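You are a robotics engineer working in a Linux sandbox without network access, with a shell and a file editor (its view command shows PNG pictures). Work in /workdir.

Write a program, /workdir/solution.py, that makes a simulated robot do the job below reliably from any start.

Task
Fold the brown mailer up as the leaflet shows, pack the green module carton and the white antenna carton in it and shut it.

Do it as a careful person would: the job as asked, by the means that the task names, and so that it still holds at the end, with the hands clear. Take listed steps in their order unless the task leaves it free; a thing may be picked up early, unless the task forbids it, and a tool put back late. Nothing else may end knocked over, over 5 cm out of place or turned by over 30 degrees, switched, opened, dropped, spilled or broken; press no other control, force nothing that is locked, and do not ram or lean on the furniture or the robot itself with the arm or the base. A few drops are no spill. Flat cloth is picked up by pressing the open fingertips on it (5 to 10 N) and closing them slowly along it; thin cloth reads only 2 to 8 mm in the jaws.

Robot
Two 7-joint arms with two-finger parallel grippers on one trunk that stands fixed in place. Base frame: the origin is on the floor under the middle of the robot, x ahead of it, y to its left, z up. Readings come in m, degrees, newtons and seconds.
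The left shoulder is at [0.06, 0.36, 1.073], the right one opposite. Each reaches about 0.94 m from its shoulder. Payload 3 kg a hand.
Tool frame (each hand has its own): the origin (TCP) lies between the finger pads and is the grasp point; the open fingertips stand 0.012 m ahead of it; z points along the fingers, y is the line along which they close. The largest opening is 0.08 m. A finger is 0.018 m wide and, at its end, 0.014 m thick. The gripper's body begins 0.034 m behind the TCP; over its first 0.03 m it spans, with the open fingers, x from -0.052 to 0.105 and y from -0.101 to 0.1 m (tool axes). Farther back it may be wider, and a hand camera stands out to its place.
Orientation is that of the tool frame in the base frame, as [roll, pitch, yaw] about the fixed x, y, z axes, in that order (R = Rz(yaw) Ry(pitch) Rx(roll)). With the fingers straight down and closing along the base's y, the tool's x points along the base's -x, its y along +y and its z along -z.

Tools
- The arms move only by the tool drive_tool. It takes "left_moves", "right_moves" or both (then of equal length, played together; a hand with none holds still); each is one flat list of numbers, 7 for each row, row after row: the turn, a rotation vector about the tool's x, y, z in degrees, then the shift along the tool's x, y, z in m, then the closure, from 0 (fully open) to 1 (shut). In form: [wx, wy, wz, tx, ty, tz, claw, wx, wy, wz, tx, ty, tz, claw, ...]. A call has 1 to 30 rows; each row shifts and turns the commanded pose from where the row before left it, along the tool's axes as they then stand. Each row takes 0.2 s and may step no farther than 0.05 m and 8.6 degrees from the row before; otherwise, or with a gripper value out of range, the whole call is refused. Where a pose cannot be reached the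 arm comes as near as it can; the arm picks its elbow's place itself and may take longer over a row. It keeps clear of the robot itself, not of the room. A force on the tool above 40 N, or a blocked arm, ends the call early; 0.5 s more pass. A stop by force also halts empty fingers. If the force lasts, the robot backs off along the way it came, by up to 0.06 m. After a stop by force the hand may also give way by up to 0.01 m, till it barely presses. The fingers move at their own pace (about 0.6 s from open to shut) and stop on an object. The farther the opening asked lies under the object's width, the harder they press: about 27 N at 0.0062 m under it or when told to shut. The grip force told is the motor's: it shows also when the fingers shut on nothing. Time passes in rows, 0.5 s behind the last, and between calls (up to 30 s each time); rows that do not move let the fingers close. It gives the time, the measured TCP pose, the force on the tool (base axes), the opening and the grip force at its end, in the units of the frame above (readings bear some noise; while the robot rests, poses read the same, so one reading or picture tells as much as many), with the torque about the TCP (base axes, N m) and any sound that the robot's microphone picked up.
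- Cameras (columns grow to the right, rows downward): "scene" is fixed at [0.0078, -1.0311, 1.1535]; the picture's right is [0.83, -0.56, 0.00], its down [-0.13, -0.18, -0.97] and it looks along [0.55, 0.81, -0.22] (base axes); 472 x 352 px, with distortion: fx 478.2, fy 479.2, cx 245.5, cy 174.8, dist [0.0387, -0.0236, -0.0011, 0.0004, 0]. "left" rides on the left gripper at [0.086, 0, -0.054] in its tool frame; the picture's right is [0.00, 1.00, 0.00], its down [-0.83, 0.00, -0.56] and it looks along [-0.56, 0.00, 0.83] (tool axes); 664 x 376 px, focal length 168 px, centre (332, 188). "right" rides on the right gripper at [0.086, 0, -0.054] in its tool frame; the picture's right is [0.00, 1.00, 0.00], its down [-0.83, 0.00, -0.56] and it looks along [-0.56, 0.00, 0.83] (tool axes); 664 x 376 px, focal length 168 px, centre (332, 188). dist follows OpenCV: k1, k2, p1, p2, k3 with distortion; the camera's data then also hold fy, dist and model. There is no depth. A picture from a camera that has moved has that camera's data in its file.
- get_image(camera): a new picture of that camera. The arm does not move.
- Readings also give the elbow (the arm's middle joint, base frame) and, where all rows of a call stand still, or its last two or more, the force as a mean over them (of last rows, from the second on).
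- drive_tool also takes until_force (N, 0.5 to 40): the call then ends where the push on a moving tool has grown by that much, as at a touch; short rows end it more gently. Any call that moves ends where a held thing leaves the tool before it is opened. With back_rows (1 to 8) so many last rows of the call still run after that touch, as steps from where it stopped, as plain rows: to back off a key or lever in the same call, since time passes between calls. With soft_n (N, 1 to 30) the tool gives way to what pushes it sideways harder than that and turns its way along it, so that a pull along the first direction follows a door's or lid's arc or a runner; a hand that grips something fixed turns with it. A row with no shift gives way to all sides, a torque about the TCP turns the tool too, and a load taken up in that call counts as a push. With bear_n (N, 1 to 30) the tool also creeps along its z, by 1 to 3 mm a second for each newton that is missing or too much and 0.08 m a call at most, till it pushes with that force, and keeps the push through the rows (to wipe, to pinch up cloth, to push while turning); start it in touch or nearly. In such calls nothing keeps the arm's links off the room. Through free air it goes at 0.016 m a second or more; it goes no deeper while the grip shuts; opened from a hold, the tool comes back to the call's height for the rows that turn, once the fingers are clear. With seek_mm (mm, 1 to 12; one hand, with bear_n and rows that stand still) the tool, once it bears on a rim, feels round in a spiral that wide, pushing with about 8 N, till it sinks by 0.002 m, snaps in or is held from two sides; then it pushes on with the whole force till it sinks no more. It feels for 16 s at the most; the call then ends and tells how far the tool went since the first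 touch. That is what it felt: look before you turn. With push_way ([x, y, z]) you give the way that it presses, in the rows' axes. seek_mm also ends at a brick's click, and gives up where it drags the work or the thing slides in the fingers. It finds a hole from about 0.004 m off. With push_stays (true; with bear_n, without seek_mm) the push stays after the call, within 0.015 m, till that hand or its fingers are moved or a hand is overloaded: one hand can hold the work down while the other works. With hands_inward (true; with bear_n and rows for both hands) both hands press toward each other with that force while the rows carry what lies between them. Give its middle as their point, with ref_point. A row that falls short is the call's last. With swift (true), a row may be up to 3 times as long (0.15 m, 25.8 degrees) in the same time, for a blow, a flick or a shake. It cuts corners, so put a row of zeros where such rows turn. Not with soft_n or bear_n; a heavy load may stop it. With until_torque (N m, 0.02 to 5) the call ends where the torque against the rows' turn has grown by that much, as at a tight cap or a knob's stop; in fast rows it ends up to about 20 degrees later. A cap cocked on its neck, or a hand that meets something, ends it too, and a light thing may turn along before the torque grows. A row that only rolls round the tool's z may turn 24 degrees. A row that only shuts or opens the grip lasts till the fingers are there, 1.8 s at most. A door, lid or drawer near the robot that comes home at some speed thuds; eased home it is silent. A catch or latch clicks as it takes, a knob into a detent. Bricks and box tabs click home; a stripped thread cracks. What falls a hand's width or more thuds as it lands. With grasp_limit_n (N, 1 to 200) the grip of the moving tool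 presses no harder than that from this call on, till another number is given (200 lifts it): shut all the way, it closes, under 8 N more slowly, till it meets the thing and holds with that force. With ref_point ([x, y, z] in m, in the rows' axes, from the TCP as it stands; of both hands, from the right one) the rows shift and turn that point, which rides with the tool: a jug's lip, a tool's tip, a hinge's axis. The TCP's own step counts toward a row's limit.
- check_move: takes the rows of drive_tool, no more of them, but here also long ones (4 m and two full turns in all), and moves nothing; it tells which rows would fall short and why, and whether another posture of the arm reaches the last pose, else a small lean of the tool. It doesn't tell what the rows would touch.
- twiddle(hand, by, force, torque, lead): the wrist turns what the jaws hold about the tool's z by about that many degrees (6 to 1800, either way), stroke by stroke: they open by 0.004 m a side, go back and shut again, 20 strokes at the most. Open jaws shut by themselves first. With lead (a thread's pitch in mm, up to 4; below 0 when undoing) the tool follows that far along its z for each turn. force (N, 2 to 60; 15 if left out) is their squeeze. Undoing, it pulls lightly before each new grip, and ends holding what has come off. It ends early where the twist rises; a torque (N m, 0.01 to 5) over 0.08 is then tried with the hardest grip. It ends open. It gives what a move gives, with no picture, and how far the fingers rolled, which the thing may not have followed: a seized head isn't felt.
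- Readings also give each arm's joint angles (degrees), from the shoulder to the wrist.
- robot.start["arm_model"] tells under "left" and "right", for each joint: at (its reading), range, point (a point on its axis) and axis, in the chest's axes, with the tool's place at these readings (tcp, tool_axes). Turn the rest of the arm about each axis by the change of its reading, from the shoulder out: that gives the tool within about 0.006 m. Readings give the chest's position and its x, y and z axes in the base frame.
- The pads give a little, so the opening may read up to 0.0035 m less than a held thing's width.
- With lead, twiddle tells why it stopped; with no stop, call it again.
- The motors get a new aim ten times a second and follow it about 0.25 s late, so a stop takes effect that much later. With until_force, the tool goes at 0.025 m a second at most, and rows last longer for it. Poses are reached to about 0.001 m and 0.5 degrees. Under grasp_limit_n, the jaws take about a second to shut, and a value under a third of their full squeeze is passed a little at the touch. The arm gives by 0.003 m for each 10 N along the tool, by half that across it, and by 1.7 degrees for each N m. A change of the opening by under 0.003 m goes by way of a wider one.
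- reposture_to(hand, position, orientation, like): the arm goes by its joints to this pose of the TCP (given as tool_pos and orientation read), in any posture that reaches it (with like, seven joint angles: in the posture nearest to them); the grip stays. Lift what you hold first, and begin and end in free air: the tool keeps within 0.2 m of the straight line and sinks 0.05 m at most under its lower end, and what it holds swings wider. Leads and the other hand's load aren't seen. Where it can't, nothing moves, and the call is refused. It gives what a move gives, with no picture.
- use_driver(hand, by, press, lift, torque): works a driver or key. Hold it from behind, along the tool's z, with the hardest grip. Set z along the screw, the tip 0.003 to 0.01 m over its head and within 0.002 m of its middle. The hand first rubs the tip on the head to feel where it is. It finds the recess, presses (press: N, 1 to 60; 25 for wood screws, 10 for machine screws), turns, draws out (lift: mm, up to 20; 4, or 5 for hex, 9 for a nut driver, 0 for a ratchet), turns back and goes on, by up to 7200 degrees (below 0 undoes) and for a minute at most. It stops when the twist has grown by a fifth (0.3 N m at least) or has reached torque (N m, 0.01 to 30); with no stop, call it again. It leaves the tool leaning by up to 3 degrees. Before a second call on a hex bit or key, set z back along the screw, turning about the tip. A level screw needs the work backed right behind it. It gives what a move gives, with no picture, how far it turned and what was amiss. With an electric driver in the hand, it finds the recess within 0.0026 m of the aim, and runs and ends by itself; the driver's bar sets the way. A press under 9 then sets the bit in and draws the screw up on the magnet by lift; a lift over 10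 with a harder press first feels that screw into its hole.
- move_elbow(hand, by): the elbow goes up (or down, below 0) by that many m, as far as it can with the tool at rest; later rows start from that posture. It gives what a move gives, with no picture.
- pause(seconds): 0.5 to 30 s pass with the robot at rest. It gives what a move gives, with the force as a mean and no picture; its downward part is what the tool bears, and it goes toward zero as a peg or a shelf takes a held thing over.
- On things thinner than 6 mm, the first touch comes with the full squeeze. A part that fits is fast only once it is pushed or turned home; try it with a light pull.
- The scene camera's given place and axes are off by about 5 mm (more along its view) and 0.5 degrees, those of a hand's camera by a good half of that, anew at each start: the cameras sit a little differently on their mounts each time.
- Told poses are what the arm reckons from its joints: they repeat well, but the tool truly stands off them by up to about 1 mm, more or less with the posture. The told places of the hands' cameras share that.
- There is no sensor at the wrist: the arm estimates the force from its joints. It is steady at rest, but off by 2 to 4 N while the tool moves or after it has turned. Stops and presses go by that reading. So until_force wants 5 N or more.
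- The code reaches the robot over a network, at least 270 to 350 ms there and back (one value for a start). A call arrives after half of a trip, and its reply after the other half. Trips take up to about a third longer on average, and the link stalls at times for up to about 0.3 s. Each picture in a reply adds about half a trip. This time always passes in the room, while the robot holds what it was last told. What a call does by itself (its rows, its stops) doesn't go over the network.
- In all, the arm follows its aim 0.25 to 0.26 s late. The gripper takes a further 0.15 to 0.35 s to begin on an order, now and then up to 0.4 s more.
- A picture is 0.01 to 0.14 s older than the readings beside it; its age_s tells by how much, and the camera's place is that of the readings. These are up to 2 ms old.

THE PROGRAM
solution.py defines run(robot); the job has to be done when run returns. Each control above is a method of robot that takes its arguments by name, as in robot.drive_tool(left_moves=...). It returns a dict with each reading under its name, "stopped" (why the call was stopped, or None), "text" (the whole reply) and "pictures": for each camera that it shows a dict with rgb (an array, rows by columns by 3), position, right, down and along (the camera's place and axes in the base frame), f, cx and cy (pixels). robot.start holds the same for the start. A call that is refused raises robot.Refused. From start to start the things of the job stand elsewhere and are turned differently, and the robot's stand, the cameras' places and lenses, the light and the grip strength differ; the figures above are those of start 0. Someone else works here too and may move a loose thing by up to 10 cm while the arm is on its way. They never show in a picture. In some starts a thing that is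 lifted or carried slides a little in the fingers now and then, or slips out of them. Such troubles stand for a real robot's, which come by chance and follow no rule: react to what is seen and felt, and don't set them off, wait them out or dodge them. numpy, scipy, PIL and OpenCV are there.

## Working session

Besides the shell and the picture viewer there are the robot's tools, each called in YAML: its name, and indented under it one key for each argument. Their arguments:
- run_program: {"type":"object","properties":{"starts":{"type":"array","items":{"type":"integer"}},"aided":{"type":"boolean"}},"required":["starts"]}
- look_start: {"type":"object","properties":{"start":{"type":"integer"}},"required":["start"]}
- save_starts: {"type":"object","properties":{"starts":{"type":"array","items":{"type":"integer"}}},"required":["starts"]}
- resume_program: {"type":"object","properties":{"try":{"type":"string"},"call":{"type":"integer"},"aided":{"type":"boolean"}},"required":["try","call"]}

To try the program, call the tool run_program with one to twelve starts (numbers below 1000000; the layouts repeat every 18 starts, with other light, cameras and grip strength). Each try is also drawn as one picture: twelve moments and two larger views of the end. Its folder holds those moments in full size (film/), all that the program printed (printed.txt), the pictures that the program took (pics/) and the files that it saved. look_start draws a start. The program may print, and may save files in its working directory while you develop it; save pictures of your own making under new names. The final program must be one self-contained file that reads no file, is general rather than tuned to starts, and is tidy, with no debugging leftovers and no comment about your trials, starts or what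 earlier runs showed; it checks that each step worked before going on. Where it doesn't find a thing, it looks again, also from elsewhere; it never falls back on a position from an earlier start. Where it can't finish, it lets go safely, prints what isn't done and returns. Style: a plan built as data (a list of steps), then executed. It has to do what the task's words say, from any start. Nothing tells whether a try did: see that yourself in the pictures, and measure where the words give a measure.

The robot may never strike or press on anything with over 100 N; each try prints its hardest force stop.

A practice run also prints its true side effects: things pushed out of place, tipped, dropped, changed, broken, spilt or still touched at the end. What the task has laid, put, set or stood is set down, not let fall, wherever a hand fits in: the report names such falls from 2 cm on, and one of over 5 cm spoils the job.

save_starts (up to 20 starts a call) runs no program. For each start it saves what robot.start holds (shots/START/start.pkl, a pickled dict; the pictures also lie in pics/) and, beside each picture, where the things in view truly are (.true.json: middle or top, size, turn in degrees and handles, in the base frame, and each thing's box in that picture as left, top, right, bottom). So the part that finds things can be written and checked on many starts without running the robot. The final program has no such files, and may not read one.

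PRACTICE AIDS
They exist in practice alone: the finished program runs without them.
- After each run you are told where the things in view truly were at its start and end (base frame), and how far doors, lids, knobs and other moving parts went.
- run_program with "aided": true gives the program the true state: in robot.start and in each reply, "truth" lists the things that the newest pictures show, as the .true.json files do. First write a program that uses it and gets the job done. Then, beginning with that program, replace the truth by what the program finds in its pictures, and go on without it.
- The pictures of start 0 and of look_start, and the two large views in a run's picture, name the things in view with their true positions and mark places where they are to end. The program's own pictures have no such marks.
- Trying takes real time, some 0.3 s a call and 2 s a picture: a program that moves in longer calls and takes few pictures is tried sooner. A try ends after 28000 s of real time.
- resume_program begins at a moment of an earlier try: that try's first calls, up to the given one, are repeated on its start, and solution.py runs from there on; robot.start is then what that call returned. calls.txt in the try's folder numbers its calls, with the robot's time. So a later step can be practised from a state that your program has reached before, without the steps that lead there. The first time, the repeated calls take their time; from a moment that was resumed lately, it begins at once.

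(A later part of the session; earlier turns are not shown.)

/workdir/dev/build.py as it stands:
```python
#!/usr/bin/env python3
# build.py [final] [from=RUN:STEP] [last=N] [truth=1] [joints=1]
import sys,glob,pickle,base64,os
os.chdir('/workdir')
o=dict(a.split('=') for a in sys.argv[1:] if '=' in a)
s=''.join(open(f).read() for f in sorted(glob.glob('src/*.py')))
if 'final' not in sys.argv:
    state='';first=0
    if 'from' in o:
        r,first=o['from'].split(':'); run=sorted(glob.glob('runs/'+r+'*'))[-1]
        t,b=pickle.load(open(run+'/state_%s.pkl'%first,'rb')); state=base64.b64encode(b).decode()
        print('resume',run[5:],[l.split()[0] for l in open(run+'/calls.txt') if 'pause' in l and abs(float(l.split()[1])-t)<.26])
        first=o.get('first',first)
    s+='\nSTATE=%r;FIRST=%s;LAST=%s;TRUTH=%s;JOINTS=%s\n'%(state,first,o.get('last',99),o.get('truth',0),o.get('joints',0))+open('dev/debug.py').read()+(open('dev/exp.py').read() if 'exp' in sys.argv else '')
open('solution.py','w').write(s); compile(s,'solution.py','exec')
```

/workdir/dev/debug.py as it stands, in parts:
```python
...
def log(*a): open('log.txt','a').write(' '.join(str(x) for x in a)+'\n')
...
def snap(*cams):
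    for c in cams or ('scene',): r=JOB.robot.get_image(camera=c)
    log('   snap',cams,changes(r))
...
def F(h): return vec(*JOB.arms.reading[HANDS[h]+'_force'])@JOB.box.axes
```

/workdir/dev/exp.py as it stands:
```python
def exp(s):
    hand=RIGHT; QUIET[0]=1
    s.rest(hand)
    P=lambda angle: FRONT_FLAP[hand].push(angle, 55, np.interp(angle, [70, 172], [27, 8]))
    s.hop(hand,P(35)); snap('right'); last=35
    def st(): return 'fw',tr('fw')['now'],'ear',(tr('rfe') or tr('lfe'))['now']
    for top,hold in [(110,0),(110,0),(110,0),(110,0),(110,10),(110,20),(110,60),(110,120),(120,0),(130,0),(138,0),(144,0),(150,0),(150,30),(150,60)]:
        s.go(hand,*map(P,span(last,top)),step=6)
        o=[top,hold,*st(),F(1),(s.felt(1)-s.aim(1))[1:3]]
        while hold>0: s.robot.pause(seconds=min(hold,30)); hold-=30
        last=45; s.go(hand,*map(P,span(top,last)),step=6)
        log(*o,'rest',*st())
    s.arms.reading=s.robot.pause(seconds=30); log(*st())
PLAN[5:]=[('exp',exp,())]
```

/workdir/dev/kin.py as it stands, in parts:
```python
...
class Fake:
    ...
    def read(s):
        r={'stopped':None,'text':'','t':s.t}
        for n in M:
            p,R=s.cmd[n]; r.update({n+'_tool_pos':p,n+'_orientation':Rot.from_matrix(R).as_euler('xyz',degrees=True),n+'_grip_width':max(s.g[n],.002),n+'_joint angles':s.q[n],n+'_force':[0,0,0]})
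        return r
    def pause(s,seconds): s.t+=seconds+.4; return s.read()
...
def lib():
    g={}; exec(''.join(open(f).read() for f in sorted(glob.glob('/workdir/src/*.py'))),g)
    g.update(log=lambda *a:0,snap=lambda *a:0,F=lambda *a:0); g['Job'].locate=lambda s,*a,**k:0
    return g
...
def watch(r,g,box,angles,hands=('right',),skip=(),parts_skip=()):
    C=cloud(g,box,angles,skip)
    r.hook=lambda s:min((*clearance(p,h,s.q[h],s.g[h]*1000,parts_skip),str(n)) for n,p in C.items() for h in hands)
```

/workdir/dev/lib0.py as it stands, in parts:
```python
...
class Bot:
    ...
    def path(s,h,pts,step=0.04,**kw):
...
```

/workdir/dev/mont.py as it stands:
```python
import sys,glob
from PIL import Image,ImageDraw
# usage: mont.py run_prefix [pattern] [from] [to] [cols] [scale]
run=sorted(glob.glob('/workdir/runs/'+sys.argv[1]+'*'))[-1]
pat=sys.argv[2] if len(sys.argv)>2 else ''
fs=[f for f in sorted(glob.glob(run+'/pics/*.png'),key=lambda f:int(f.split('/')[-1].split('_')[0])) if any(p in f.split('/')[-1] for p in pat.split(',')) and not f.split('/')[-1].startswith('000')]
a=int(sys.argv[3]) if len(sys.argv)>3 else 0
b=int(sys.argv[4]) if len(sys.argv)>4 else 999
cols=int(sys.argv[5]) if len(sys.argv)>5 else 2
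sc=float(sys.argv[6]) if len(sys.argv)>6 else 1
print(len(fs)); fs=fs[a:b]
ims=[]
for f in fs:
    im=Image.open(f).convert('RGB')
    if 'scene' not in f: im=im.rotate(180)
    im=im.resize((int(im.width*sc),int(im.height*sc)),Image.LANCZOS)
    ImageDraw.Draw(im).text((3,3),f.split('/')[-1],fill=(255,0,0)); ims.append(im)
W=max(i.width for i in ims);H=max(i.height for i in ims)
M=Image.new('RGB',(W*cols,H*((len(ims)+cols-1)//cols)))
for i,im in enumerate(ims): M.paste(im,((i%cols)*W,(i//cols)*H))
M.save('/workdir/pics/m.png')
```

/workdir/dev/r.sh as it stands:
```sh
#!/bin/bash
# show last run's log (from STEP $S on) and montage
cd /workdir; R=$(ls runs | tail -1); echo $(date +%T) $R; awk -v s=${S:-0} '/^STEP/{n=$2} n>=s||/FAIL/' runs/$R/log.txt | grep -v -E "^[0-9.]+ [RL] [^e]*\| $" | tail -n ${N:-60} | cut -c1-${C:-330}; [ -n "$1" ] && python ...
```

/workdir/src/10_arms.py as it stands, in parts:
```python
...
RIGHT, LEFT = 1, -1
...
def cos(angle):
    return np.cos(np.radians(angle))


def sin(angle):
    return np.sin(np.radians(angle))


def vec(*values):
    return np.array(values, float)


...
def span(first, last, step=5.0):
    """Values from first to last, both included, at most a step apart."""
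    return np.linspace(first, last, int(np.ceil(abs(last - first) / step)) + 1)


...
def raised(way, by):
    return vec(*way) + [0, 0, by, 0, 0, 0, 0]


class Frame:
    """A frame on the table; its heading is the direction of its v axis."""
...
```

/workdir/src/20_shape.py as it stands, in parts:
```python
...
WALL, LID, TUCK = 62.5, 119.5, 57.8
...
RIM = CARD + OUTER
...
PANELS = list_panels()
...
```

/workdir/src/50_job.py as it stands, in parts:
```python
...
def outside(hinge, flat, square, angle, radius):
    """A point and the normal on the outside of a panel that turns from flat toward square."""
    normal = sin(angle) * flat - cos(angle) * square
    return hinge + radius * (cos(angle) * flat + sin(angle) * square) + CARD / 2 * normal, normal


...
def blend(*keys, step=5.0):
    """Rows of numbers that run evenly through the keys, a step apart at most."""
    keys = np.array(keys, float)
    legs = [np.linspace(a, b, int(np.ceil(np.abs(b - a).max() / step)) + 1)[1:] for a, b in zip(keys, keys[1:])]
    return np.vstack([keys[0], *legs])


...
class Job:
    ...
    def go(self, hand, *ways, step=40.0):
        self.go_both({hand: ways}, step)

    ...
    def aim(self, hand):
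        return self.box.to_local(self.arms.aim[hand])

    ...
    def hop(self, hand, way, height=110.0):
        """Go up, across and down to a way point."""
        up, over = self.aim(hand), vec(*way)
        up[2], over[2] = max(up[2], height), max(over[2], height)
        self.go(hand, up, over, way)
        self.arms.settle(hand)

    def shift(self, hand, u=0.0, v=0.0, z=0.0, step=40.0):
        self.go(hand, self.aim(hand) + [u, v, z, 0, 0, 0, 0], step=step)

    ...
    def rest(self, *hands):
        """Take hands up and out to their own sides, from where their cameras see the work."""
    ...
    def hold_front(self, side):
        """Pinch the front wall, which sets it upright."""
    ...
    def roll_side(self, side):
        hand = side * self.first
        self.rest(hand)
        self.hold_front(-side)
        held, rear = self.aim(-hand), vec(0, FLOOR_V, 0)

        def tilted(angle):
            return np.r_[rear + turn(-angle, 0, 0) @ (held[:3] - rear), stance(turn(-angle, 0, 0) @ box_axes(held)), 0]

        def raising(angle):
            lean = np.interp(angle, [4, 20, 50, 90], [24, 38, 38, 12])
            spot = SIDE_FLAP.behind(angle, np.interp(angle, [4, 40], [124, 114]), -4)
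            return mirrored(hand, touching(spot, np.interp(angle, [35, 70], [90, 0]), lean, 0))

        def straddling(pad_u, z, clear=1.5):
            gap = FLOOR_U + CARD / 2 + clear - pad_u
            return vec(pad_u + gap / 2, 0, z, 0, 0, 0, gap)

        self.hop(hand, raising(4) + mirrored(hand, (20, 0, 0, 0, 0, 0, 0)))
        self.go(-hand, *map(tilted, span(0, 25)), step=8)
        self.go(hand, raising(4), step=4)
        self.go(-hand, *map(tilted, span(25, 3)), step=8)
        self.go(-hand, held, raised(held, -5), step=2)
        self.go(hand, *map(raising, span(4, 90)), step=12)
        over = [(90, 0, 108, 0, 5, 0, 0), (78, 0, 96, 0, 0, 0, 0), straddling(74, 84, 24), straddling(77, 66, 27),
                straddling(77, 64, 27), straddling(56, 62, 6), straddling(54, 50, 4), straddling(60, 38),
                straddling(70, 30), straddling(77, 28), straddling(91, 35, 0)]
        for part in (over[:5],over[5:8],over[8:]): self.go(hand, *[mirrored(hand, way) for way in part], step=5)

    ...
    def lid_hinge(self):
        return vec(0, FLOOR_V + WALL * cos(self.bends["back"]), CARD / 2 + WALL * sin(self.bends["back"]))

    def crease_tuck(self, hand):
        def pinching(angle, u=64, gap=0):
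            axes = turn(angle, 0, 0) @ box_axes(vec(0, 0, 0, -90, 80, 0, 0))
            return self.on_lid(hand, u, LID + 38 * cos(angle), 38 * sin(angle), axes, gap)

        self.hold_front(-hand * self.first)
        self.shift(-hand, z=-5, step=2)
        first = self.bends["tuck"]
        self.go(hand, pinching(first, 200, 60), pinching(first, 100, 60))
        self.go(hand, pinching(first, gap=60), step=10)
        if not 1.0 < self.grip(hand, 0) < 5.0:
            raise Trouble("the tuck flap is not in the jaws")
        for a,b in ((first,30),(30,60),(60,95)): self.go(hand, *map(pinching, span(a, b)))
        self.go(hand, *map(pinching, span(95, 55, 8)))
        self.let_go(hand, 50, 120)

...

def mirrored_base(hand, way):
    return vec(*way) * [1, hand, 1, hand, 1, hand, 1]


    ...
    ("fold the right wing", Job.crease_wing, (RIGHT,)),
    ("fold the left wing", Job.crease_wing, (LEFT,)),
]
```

resume_program:
  try: "047_start0"
  call: 151
  aided: true

```text
start 0: the program ran to its end; ended at 457 s after 36 calls; force stops 1, the hardest at 40 N; side effects: trial box front is still touched; picture: runs/056_start0/film.png
truly, at the start (base frame, m): brown mailer middle [0.443, 0.05, 0.741], turned -77.0 degrees; green module carton middle [0.665, 0.307, 0.749], turned -151.0 degrees; brown mailer inside top [0.447, 0.051, 0.743], turned -77.0 degrees; white antenna carton middle [0.76, -0.343, 0.749], turned 175.0 degrees; brown mailer left lid wing middle [0.597, 0.201, 0.741], turned to 0.0 degrees (shut 90.0, open 0.0); brown mailer left back ear middle [0.503, 0.19, 0.741], turned to 0.0 degrees (shut 90.0, open 0.0); green test plug middle [0.609, -0.61, 0.746], turned 90.0 degrees; green test plug middle [0.609, -0.57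, 0.746], turned 90.0 degrees; brown mailer lid middle [0.622, 0.093, 0.741], turned to -0.0 degrees (shut 90.0, open 0.0); brown mailer back wall middle [0.533, 0.072, 0.741], turned to -0.0 degrees (shut 90.0, open 0.0); brown mailer left outer wall middle [0.413, 0.176, 0.741], turned to 0.0 degrees (shut 90.0, open 0.0); yellow test plug middle [0.609, -0.55, 0.746], turned 90.0 degrees; brown mailer left wall top middle [0.404, 0.21, 0.741], turned to 0.0 degrees (shut 90.0, open 0.0); brown mailer left inner wall middle [0.396, 0.244, 0.741], turned to 0.0 degrees (shut 90.0, open 0.0); brown mailer tuck flap middle [0.708, 0.113, 0.741], turned to -0.0 degrees (shut 90.0, open 0.0); yellow test plug middle [0.609, -0.51, 0.746], turned 90.0 degrees
truly, at the end (base frame, m): brown mailer middle [0.474, -0.003, 0.742], turned -90.0 degrees; white antenna carton middle [0.76, -0.343, 0.749], turned 175.0 degrees; brown mailer left inner wall middle [0.475, 0.196, 0.742], turned to 0.4 degrees (shut 90.0, open 0.0); brown mailer front wall middle [0.412, -0.003, 0.773], turned to 90.8 degrees (shut 90.0, open 0.0); brown mailer right wall top middle [0.473, -0.098, 0.805], turned to 88.8 degrees (shut 90.0, open 0.0); brown mailer right inner wall middle [0.473, -0.095, 0.774], turned to 90.5 degrees (shut 90.0, open 0.0); brown mailer right outer wall middle [0.473, -0.102, 0.773], turned to 89.6 degrees (shut 90.0, open 0.0); brown mailer left wall top middle [0.474, 0.162, 0.742], turned to 0.2 degrees (shut 90.0, open 0.0); brown mailer left outer wall middle [0.474, 0.127, 0.742], turned to 0.2 degrees (shut 90.0, open 0.0); brown mailer back wall middle [0.537, -0.004, 0.774], turned to 86.6 degrees (shut 90.0, open 0.0); brown mailer left front ear middle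 [0.44, 0.089, 0.771], turned to 96.9 degrees (shut 90.0, open 0.0); brown mailer lid middle [0.542, -0.004, 0.865], turned to -0.0 degrees (shut 90.0, open 0.0); brown mailer right lid wing middle [0.542, -0.114, 0.866], turned to -1.2 degrees (shut 90.0, open 0.0); brown mailer left back ear middle [0.51, 0.089, 0.774], turned to 96.2 degrees (shut 90.0, open 0.0); brown mailer left lid wing middle [0.542, 0.107, 0.866], turned to 0.5 degrees (shut 90.0, open 0.0); brown mailer tuck flap middle [0.547, -0.004, 0.952], turned to -0.0 degrees (shut 90.0, open 0.0)
truly, parts that move: brown mailer left lid wing turns from 90 (shut) to 0 (open) degrees: 0 at the start, 0 to 0.5 on the way, 0.5 at the end; brown mailer left back ear turns from 90 (shut) to 0 (open) degrees: 0 at the start, 0 to 96.3 on the way, 96.2 at the end; brown mailer lid turns from 90 (shut) to 0 (open) degrees: -0 at the start, -0.4 to -0 on the way, -0 at the end; brown mailer back wall turns from 90 (shut) to 0 (open) degrees: -0 at the start, -0 to 88.7 on the way, 86.6 at the end; brown mailer left outer wall turns from 90 (shut) to 0 (open) degrees: 0 at the start, 0 to 0.3 on the way, 0.2 at the end; brown mailer left wall top turns from 90 (shut) to 0 (open) degrees: 0 at the start, 0 to 0.2 on the way, 0.2 at the end; brown mailer left inner wall turns from 90 (shut) to 0 (open) degrees: 0 at the start, 0 to 0.4 on the way, 0.4 at the end; brown mailer tuck flap turns from 90 (shut) to 0 (open) degrees: -0 at the start, -0 to -0 on the way, -0 at the end
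```

```bash
cd /workdir && S=13 N=100 C=200 dev/r.sh "g" -4 999 2 | tail -n +12
```

```text
419.9 R 102 0 64 0 0 0 50 err [-1.8  0.   4.1] w50.5 | rbe=102 riw=15 row=78 rwt=84
423.4 R 81 0 38 0 0 0 41 w44.0 | bw=88 rbe=93 rfe=95 riw=32 row=89 rwt=98
425.2 R 95 0 35 0 0 0 9 err [-1.8 -1.6 -1.8] w15.4 | box=(475,-3,742,0,0) rbe=90 rfe=90 riw=90 rwt=79
STEP 14 seat its tabs (1,) 426.5
427.7 R 95 0 28 0 0 0 8 err [0.4 0.5 1.7] w9.8 | riw=98 rwt=82 heard: click, click
431.3 R 95 0 10 0 0 0 8 err [0.3 1.2 9.6] w9.9 | riw=91 rwt=89
[10.  -5.1 22.4]
432.9 R 95 0 23 0 0 0 8 err [ 0.9 -0.1 -1.8] w9.5 | 
438.2 L -50 -61 40 -90 -30 0 30 err [ 0.3 -0.2  4.2] | 
   pose [473.8  -3.  740. ] -0.2 G=(665,307,749,-151,0) W=(760,-343,749,175,0) box=(474,-3,741,0,0) lbe=96 riw=90 rlw=-1 row=90 rwt=89
STEP 15 roll a side wall (-1,) 446.1
455.8 L -242 -4 4 -90 -24 0 0 err [ 0.6 -1.4 -0.2] w12.0 |  stops so far: 1, the hardest at 40 N stopped in row 8 (left hand): the force on the tool passed its limit at 40 N (the readings are from 
FAIL Trouble('stopped in row 8 (left hand): the force on the tool passed its limit at 40 N (the readings are from after the stop); the commanded pose is no [[0, 25, 14, 143, 68, 19, -143], [15, 22, 26
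   snap ('left', 'right', 'scene') 
6
```

```bash
cd /workdir && python3 - <<'EOF'
s=open('src/50_job.py').read()
s=s.replace("raising(4)","raising(5.5)").replace("span(4, 90)), step=12","span(5.5, 90)), step=12").replace("np.interp(angle, [4, 40], [124, 114]), -4)","np.interp(angle, [5, 20, 45], [129, 122, 114]), 0)").replace("[4, 20, 50, 90], [24","[5, 20, 50, 90], [24")
s=s.replace("self.go(hand, up, over, way)","self.go(hand, up, over, raised(way, 14), raised(way, 4), way)")
s=s.replace("over[2] = max(up[2], height), max(over[2], height)","over[2] = max(up[2], height), max(over[2] + 14, height)")
open('src/50_job.py','w').write(s)
EOF
python3 dev/build.py from=056:15
```

```text
resume 056_start0 ['179']
```

resume_program:
  try: "056_start0"
  call: 179
  aided: true

```text
start 0: the program ran to its end; ended at 590 s after 67 calls; force stops 1, the hardest at 40 N; side effects: trial box front is still touched; picture: runs/057_start0/film.png
truly, at the start (base frame, m): brown mailer middle [0.443, 0.05, 0.741], turned -77.0 degrees; green module carton middle [0.665, 0.307, 0.749], turned -151.0 degrees; brown mailer inside top [0.447, 0.051, 0.743], turned -77.0 degrees; white antenna carton middle [0.76, -0.343, 0.749], turned 175.0 degrees; brown mailer left lid wing middle [0.597, 0.201, 0.741], turned to 0.0 degrees (shut 90.0, open 0.0); brown mailer left back ear middle [0.503, 0.19, 0.741], turned to 0.0 degrees (shut 90.0, open 0.0); green test plug middle [0.609, -0.61, 0.746], turned 90.0 degrees; green test plug middle [0.609, -0.57, 0.746], turned 90.0 degrees; brown mailer lid middle [0.622, 0.093, 0.741], turned to -0.0 degrees (shut 90.0, open 0.0); brown mailer back wall middle [0.533, 0.072, 0.741], turned to -0.0 degrees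 (shut 90.0, open 0.0); brown mailer left outer wall middle [0.413, 0.176, 0.741], turned to 0.0 degrees (shut 90.0, open 0.0); yellow test plug middle [0.609, -0.55, 0.746], turned 90.0 degrees; brown mailer left wall top middle [0.404, 0.21, 0.741], turned to 0.0 degrees (shut 90.0, open 0.0); brown mailer left inner wall middle [0.396, 0.244, 0.741], turned to 0.0 degrees (shut 90.0, open 0.0); brown mailer tuck flap middle [0.708, 0.113, 0.741], turned to -0.0 degrees (shut 90.0, open 0.0); yellow test plug middle [0.609, -0.51, 0.746], turned 90.0 degrees
truly, at the end (base frame, m): brown mailer middle [0.474, -0.002, 0.742], turned -90.0 degrees; green module carton middle [0.477, 0.03, 0.752], turned -180.0 degrees; brown mailer front wall middle [0.412, -0.002, 0.773], turned to 89.8 degrees (shut 90.0, open 0.0); brown mailer left wall top middle [0.474, 0.093, 0.805], turned to 89.5 degrees (shut 90.0, open 0.0); brown mailer left inner wall middle [0.474, 0.089, 0.774], turned to 89.9 degrees (shut 90.0, open 0.0); brown mailer left outer wall middle [0.474, 0.097, 0.773], turned to 89.5 degrees (shut 90.0, open 0.0); brown mailer left back ear middle [0.51, 0.093, 0.773], turned to 89.5 degrees (shut 90.0, open 0.0); brown mailer back wall middle [0.537, -0.002, 0.773], turned to 86.7 degrees (shut 90.0, open 0.0); brown mailer left lid wing middle [0.542, 0.108, 0.865], turned to 0.5 degrees (shut 90.0, open 0.0); brown mailer lid middle [0.542, -0.002, 0.864], turned to -0.0 degrees (shut 90.0, open 0.0); brown mailer right wall top middle [0.474, -0.097, 0.805], turned to 88.8 degrees (shut 90.0, open 0.0); brown mailer right outer wall middle [0.474, -0.101, 0.773], turned to 89.6 degrees (shut 90.0, open 0.0); brown mailer right lid wing middle [0.543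, -0.112, 0.865], turned to -1.2 degrees (shut 90.0, open 0.0); brown mailer tuck flap middle [0.548, -0.002, 0.952], turned to -0.0 degrees (shut 90.0, open 0.0); red test plug middle [0.609, -0.45, 0.746], turned 90.0 degrees; red test lead middle [0.731, -0.47, 0.743]
truly, parts that move: brown mailer left lid wing turns from 90 (shut) to 0 (open) degrees: 0 at the start, 0 to 0.5 on the way, 0.5 at the end; brown mailer left back ear turns from 90 (shut) to 0 (open) degrees: 0 at the start, 0 to 96.3 on the way, 89.5 at the end; brown mailer lid turns from 90 (shut) to 0 (open) degrees: -0 at the start, -0.4 to -0 on the way, -0 at the end; brown mailer back wall turns from 90 (shut) to 0 (open) degrees: -0 at the start, -0 to 88.7 on the way, 86.7 at the end; brown mailer left outer wall turns from 90 (shut) to 0 (open) degrees: 0 at the start, 0 to 90.4 on the way, 89.5 at the end; brown mailer left wall top turns from 90 (shut) to 0 (open) degrees: 0 at the start, 0 to 98.8 on the way, 89.5 at the end; brown mailer left inner wall turns from 90 (shut) to 0 (open) degrees: 0 at the start, 0 to 104.2 on the way, 89.9 at the end; brown mailer tuck flap turns from 90 (shut) to 0 (open) degrees: -0 at the start, -0 to -0 on the way, -0 at the end
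```

```bash
cd /workdir && N=100 C=200 dev/r.sh "g" -4 999 2
```

```text
04:37:41 057_start0
STEP 15 roll a side wall (-1,) 448.6
449.9 L -303 85 170 -90 -20 0 80 | G=(665,307,749,-151,0) W=(760,-343,749,175,0) box=(474,-3,741,0,0) lbe=96 rbe=90 riw=90 row=90 rwt=89
453.3 R 50 -69 45 90 30 0 60 | bw=87 fw=90 lfe=97 rfe=90
461.7 R 50 -31 93 83 31 23 0 w2.9 | box=(481,-4,768,0,24)
463.7 L -227 0 8 -90 -24 0 0 err [-1.3  0.6 -0.1] | 
466.7 R 50 -59 51 89 30 3 0 w2.9 | box=(475,-5,745,-1,2) liw=4 low=7 lwt=4
468.9 R 50 -61 40 90 30 0 0 err [-0.3  1.3  4.9] w2.9 | box=(475,-4,742,-1,1)
475.3 L -113 0 115 0 -12 0 0 | low=86
479.9 L -102 0 64 0 0 0 50 | liw=11 low=77 lwt=93
483.5 L -81 0 38 0 0 0 41 w41.9 | lbe=94 liw=30 low=90 lwt=99
485.8 L -95 0 35 0 0 0 9 w14.3 | box=(475,-2,742,0,0) lbe=90 lfe=90 liw=95 lwt=76
STEP 16 seat its tabs (-1,) 487.1
488.3 L -95 0 28 0 0 0 8 err [-1.1 -0.   2.6] w9.7 | liw=98 lwt=82 heard: click, click
491.9 L -95 0 10 0 0 0 8 err [-0.9  0.7  9.8] w9.9 | liw=90 lwt=89
[-7.7 -4.9 20.7]
493.5 L -95 0 23 0 0 0 8 err [-1.2 -0.4 -1.9] w9.7 | 
495.7 L -95 0 23 0 0 0 30 err [-1.5 -0.8 -2.3] | 
499.2 R 50 -61 40 90 30 0 30 err [-1.7  1.   4.6] | 
   pose [474.8  -2.  740. ] 0.2 G=(665,307,749,-151,0) W=(760,-343,749,175,0) box=(475,-2,741,0,0) lbe=90 liw=90 low=90 lwt=90 riw=90 rlw=-1 row=90 rwt=89
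STEP 17 pack the green carton ('green', -1) 507.4
519.4 L -308 192 106 29 0 0 0 w44.8 | G=(665,306,849,-151,0)
525.8 L -33 3 26 0 12 0 0 w44.8 | G=(477,29,769,-179,12)
527.8 L -33 3 14 0 12 0 0 w44.8 | G=(477,29,757,-179,12)
529.2 L -33 3 14 0 12 0 58 | G=(478,30,752,-180,0)
534.5 L -293 3 109 0 12 0 58 err [ 2.3 -0.8  0.1] | 
539.5 L -302 86 170 -90 -20 0 80 err [ 1.6 -1.5  0.3] w78.8 | 
   pose [474.8  -2.  740. ] 0.2 G=(478,30,752,-180,0) W=(760,-343,749,175,0) box=(475,-2,741,0,0) lbe=90 liw=90 low=90 lwt=90 riw=90 rlw=-1 row=90 rwt=89
STEP 18 pack the white carton ('white', 1) 542.1
553.8 R 342 284 106 -5 0 0 0 w28.8 | W=(760,-343,849,175,0)
560.6 R 33 3 83 0 -12 0 0 w28.8 | W=(478,-34,827,-179,12)
562.0 R 33 3 24 0 -12 0 0 w28.8 | W=(478,-33,768,-180,12)
564.0 R 33 3 12 0 -12 0 0 w28.8 | W=(478,-34,755,-180,12)
565.4 R 33 3 12 0 -12 0 42 | W=(478,-35,752,-180,0)
   pose [474.8  -2.  740. ] 0.2 G=(478,30,752,-180,0) W=(478,-35,752,-180,0) box=(475,-2,741,0,0) lbe=90 liw=90 low=90 lwt=90 riw=90 rlw=-1 row=90 rwt=89
STEP 19 fold the tuck flap (1,) 576.7
581.5 L -50 -62 45 -90 -30 0 30 err [ 0.1 -1.4  0.5] | 
584.3 L -50 -62 40 -90 -30 0 0 err [-0.8 -0.8  5.2] w2.9 | 
588.2 R 100 282 2 190 89 16 60 err [132.6 -68.2  58.1 -34.4 -23.8  -5.2] w67.1 |  stops so far: 1, the hardest at 40 N stopped in row 16 (right hand): the force on the tool passed its limit at 40 N (t
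FAIL Trouble('stopped in row 16 (right hand): the force on the tool passed its limit at 40 N (the readings are from after the stop); the commanded pose is  [[33, 20, 9, 140, 93, 20, -139], [-7, 52, 3,
   snap ('left', 'right', 'scene') 
14
```

```bash
cd /workdir && python3 - <<'EOF'
s=open('src/50_job.py').read()
s=s.replace('''        self.hold_front(-hand * self.first)
        self.shift(-hand, z=-5, step=2)
        first = self.bends["tuck"]''','''        self.bends["back"] = 87
        self.hold_front(-hand * self.first)
        self.shift(-hand, z=-5, step=2)
        first = self.bends["tuck"]''')
s=s.replace('''

def mirrored_base''','''
    def close_lid(self):
        """Cradle the corner of lid and tuck in the open jaws and turn it down till the tuck is in."""

        def cradling(lid, tuck, gap=70.0, on_tuck=38.0):
            on_lid = np.sqrt(gap ** 2 - (on_tuck * sin(tuck)) ** 2) - on_tuck * cos(tuck)
            up, forward, hinge = vec(0, 0, 1), vec(0, -1, 0), self.lid_hinge()
            front, _ = outside(hinge + LID * (cos(lid) * up + sin(lid) * forward), up, forward, lid + tuck, on_tuck)
            across = outside(hinge, up, forward, lid, LID - on_lid)[0] - front
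            lean = min(np.degrees(np.arctan2(-across[2], across[1])), 56)
            return np.r_[front + gap / 2 * vec(0, cos(lean), -sin(lean)), 90, 0, lean, gap]

        hold = vec(-93.5, -10, RIM + 9, 90, -85, 0, 50)
        self.hop(LEFT, hold + [-60, 0, 6, 0, 0, 0, 0])
        self.go(LEFT, raised(hold, 6), step=15)
        self.go(LEFT, raised(hold, -3), step=1.5); log(F(LEFT))
        self.hop(RIGHT, cradling(-8, 25), 300)
        K=[(-8, 25), (0, 50), (4, 107), (30,107), (50,107), (69, 107)]
        for a,b in zip(K,K[1:]): self.go(RIGHT, *[cradling(*key) for key in blend(a,b)], step=6); log(F(RIGHT))
        snap()
        self.go(RIGHT, (0, -29, self.aim(RIGHT)[2] + 3, 90, 0, 0, 80), (0, -29, RIM + 1, 90, 0, 0, 80), step=2)
        self.go(LEFT, raised(hold, 8), hold + [-90, 0, 30, 0, 0, 0, 0], step=15)
        self.rest(LEFT)
        self.hop(RIGHT, (0, -42, RIM + 15, 0, 0, 0, 70))
        self.go(RIGHT, (0, -42, RIM - 3, 0, 0, 0, 70), step=1.5); log(F(RIGHT))
        self.robot.pause(seconds=8)
        self.shift(RIGHT, z=20, step=3)
        self.rest(RIGHT)
        self.locate()
        self.robot.pause(seconds=10)
        self.locate()


def mirrored_base''')
s=s.replace('''Job.crease_wing, (LEFT,)),
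''','''Job.crease_wing, (LEFT,)),
    ("shut the lid", Job.close_lid, ()),
''')
open('src/50_job.py','w').write(s)
EOF
cat > /tmp/t1.py <<'EOF'
import sys; sys.path.insert(0,'/workdir/dev')
from kin import *
g=lib();globals().update(g)
for x in (474,):
  r=Fake(); j=Job(r); j.box=Frame(x,-2,0); j.rest(LEFT,RIGHT)
  A={n:90 for n in PANELS}; A.update({'floor':0,'lid':0,'tuck':50,'back':87}); j.bends=A
  watch(r,g,j.box,A,hands=('left','right'))
  j.close_lid()
EOF
python3 /tmp/t1.py; python3 dev/build.py from=057:19
```

```text
  2.2 l [   2    6    0  136   31   42 -112] margin J4 38  
  2.2 r [   2    6    0  136   31   42 -112] margin J4 37  
  9.1 l [ -1  25   0 140  87  81   3] margin J4 33  (73, 'finger', "('wing', -1)")
 11.0 l [  0  33   0 137  89  85  10] margin J4 34  (56, 'finger', "('outer', -1)")
 12.7 l [  8  34   1 136  97  83  10] margin J4 37  (6, 'finger', "('wing', -1)")
 14.8 l [  8  35   0 135  98  84   9] margin J4 38  (-1, 'finger', "('outer', -1)")
 19.1 r [ 26  68   0  35  27 127 -58] margin J4 14 ERR 64 (-1, 'finger', "('outer', -1)")
 22.2 r [ 28  53   0  62  25 115 -62] margin J4 29  (-3, 'finger', 'tuck')
 25.7 r [ 29  51   0  71  24 107 -65] margin J2 45  (-9, 'finger2', 'tuck')
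 29.2 r [ 35  29   0 106  17  69 -64] margin J2 48  (-22, 'body2', 'tuck')
 31.9 r [ 41  21   0 124   8  41 -56] margin J4 49  (-39, 'j7', 'tuck')
 34.6 r [ 44  21  -3 135 -22  17 -27] margin J4 38  (-28, 'j7', 'tuck')
 38.1 r [ 43  22   0 132   0  26 -47] margin J4 39  (-6, 'body2', 'tuck')
 40.6 l [ -4  29   0 139  84  86  12] margin J4 35  (-4, 'body2', 'lid')
 47.5 l [   2    6    0  136   37   43 -105] margin J4 33  (-4, 'body2', 'lid')
 48.8 l [   2    6    0  136   31   42 -112] margin J4 38  (-4, 'body2', 'lid')
 53.1 r [ 44  19   0 134   0  27  44] margin J4 39  (-20, 'body2', 'tuck')
 56.4 r [ 44  22   0 134   0  25  44] margin J4 39  (10, 'finger', 'front')
 67.1 r [ 44  19   0 134   0  27  44] margin J4 39  (11, 'finger', 'front')
 71.0 r [   3    6    0  136   31   42 -112] margin J4 30  (3, 'j7', 'tuck')
resume 057_start0 ['238']
```

```bash
cd /workdir; cat src/10_arms.py
```

```text
"""Fold the brown mailer, pack the two cartons and shut it.

Lengths are in mm and angles in degrees. The box frame has its origin on the table under
the middle of the mailer's floor, u to the right, v toward the lid and z up. A hand is +1
(right) or -1 (left). A way point is [x, y, z, yaw, lean x, lean y, opening]: the middle
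between the fingertips, the turn about the fingers (at 0 the hand's camera is on the side of
the robot or of the box's front), the lean of the hand from upright, and the jaws' opening.
"""
import re

import cv2
import numpy as np
from scipy import ndimage, optimize
from scipy.spatial.transform import Rotation

HANDS = {1: "right", -1: "left"}
RIGHT, LEFT = 1, -1
TABLE = 740.0
TIP = 12.0
DOWN = np.diag([-1.0, 1.0, -1.0])


class Trouble(Exception):
    """A step did not work."""


def cos(angle):
    return np.cos(np.radians(angle))


def sin(angle):
    return np.sin(np.radians(angle))


def vec(*values):
    return np.array(values, float)


def wrap(angle, about=0.0, period=360.0):
    return (angle - about + period / 2) % period - period / 2 + about


def turn(*rotation_vector):
    return Rotation.from_rotvec(vec(*rotation_vector), degrees=True).as_matrix()


def span(first, last, step=5.0):
    """Values from first to last, both included, at most a step apart."""
    return np.linspace(first, last, int(np.ceil(abs(last - first) / step)) + 1)


def tool_axes(way):
    return turn(-way[5], way[4], 0) @ turn(0, 0, way[3]) @ DOWN


def angles_of(axes):
    slant = np.hypot(*axes[:2, 2])
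    lean = -axes[:2, 2] / max(slant, 1e-9) * np.degrees(np.arctan2(slant, -axes[2, 2]))
    upright = turn(-lean[1], lean[0], 0).T @ axes @ DOWN
    return np.r_[np.degrees(np.arctan2(upright[1, 0], upright[0, 0])), lean]


def mirrored(side, way):
    return vec(*way) * [side, 1, 1, side, side, 1, 1]


def raised(way, by):
    return vec(*way) + [0, 0, by, 0, 0, 0, 0]


class Frame:
    """A frame on the table; its heading is the direction of its v axis."""

    def __init__(self, x, y, heading):
        self.origin = vec(x, y, TABLE)
        self.heading = heading
        self.axes = turn(0, 0, heading - 90)

    def point(self, points):
        return self.origin + np.asarray(points, float) @ self.axes.T

    def to_base(self, way):
        lean = self.axes[:2, :2] @ way[4:6]
        return np.r_[self.point(way[:3]), way[3] + self.heading, lean, way[6]]

    def to_local(self, way):
        lean = way[4:6] @ self.axes[:2, :2]
        return np.r_[(way[:3] - self.origin) @ self.axes, way[3] - self.heading, lean, way[6]]


class Arms:
    """Drives the hands through way points of the base frame."""

    def __init__(self, robot):
        self.robot = robot
        self.clicks = 0
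        self.reading = robot.pause(seconds=0.5)
        self.aim = {hand: self.felt(hand) for hand in HANDS}

    def felt(self, hand):
        """The way point at which the hand really is."""
        name = HANDS[hand]
        axes = Rotation.from_euler("xyz", self.reading[name + "_orientation"], degrees=True).as_matrix()
        yaw, *lean = angles_of(axes)
        tip = 1000 * vec(*self.reading[name + "_tool_pos"]) + TIP * axes[:, 2]
        return np.r_[tip, wrap(yaw, 80 * hand), lean, 1000 * self.reading[name + "_grip_width"]]

    @staticmethod
    def row(first, second):
        a, b = tool_axes(first), tool_axes(second)
        shift = second[:3] - TIP * b[:, 2] - first[:3] + TIP * a[:, 2]
        rotation = Rotation.from_matrix(a.T @ b).as_rotvec(degrees=True)
        return [*rotation, *(a.T @ shift / 1000), np.clip(1 - second[6] / 80, 0, 1)]

    def move(self, paths, step=40.0):
        """Play equally long lists of way points, one for each hand that moves."""
        dense = {hand: [self.aim[hand]] for hand in paths}
        for ways in zip(*paths.values()):
            legs = {}
            for hand, way in zip(paths, ways):
                legs[hand] = np.r_[way[:3], wrap(way[3], 80 * hand), way[4:]] - dense[hand][-1]
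            count = int(np.ceil(max(
                max(np.linalg.norm(leg[:3]) / step, (abs(leg[3]) + np.hypot(*leg[4:6])) / 8, 0.5)
                for leg in legs.values())))
            for hand, leg in legs.items():
                dense[hand] += list(dense[hand][-1] + np.outer(np.arange(1, count + 1) / count, leg))
        total = len(next(iter(dense.values()))) - 1
        for first in range(0, total, 30):
            self.drive({hand: ways[first:first + 31] for hand, ways in dense.items()})

    def drive(self, paths, patience=2):
        moves = {HANDS[hand] + "_moves": [float(x) for a, b in zip(ways, ways[1:]) for x in self.row(a, b)]
                 for hand, ways in paths.items()}
        self.reading = self.robot.drive_tool(**moves)
        self.clicks += self.reading["text"].count("click")
        for hand, ways in paths.items():
            self.aim[hand] = ways[-1]
        reasons = [line for line in self.reading["text"].split("\n") if "out of reach" in line]
        if self.reading["stopped"]:
            reasons.append(self.reading["stopped"])
        if any(np.linalg.norm((self.felt(hand) - self.aim[hand])[:6]) > 14 for hand in paths):
            reasons.append("a hand was held back")
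        if not reasons:
            return
        wanted, self.aim = self.aim, {hand: np.r_[self.felt(hand)[:6], self.aim[hand][6]] for hand in HANDS}
        # Card that merely shifts between the jaws is reported as lost, too.
        shifted = re.search(r"row (\d+) \((\w+) hand\): the held thing left", reasons[0])
        if not (shifted and patience and self.reading[shifted[2] + "_grip_width"] > 0.001):
            raise Trouble(reasons[0])
        rows = range(int(shifted[1]), len(next(iter(paths.values()))))
        self.drive({hand: [self.aim[hand]] + [paths[hand][row] if hand in paths else wanted[hand] for row in rows]
                    for hand in HANDS}, patience - 1)

    def settle(self, hand):
        """Take up the drift between the aim and a hand that is in free air."""
        self.aim[hand] = np.r_[self.felt(hand)[:3], self.aim[hand][3:]]

    def reposture(self, hand, way, like):
        """Go by the joints to a way point in free air, unless the arm already stands much like that."""
        name = HANDS[hand]
        there = np.linalg.norm(self.aim[hand][:3] - way[:3]) < 1
        if there and np.abs(vec(*self.reading[name + "_joint angles"]) - like).max() < 15:
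            return
        axes = tool_axes(way)
        self.reading = self.robot.reposture_to(
            hand=name, position=((way[:3] - TIP * axes[:, 2]) / 1000).tolist(), like=list(like),
            orientation=Rotation.from_matrix(axes).as_euler("xyz", degrees=True).tolist())
        self.aim[hand] = np.r_[way[:6], self.aim[hand][6]]
```

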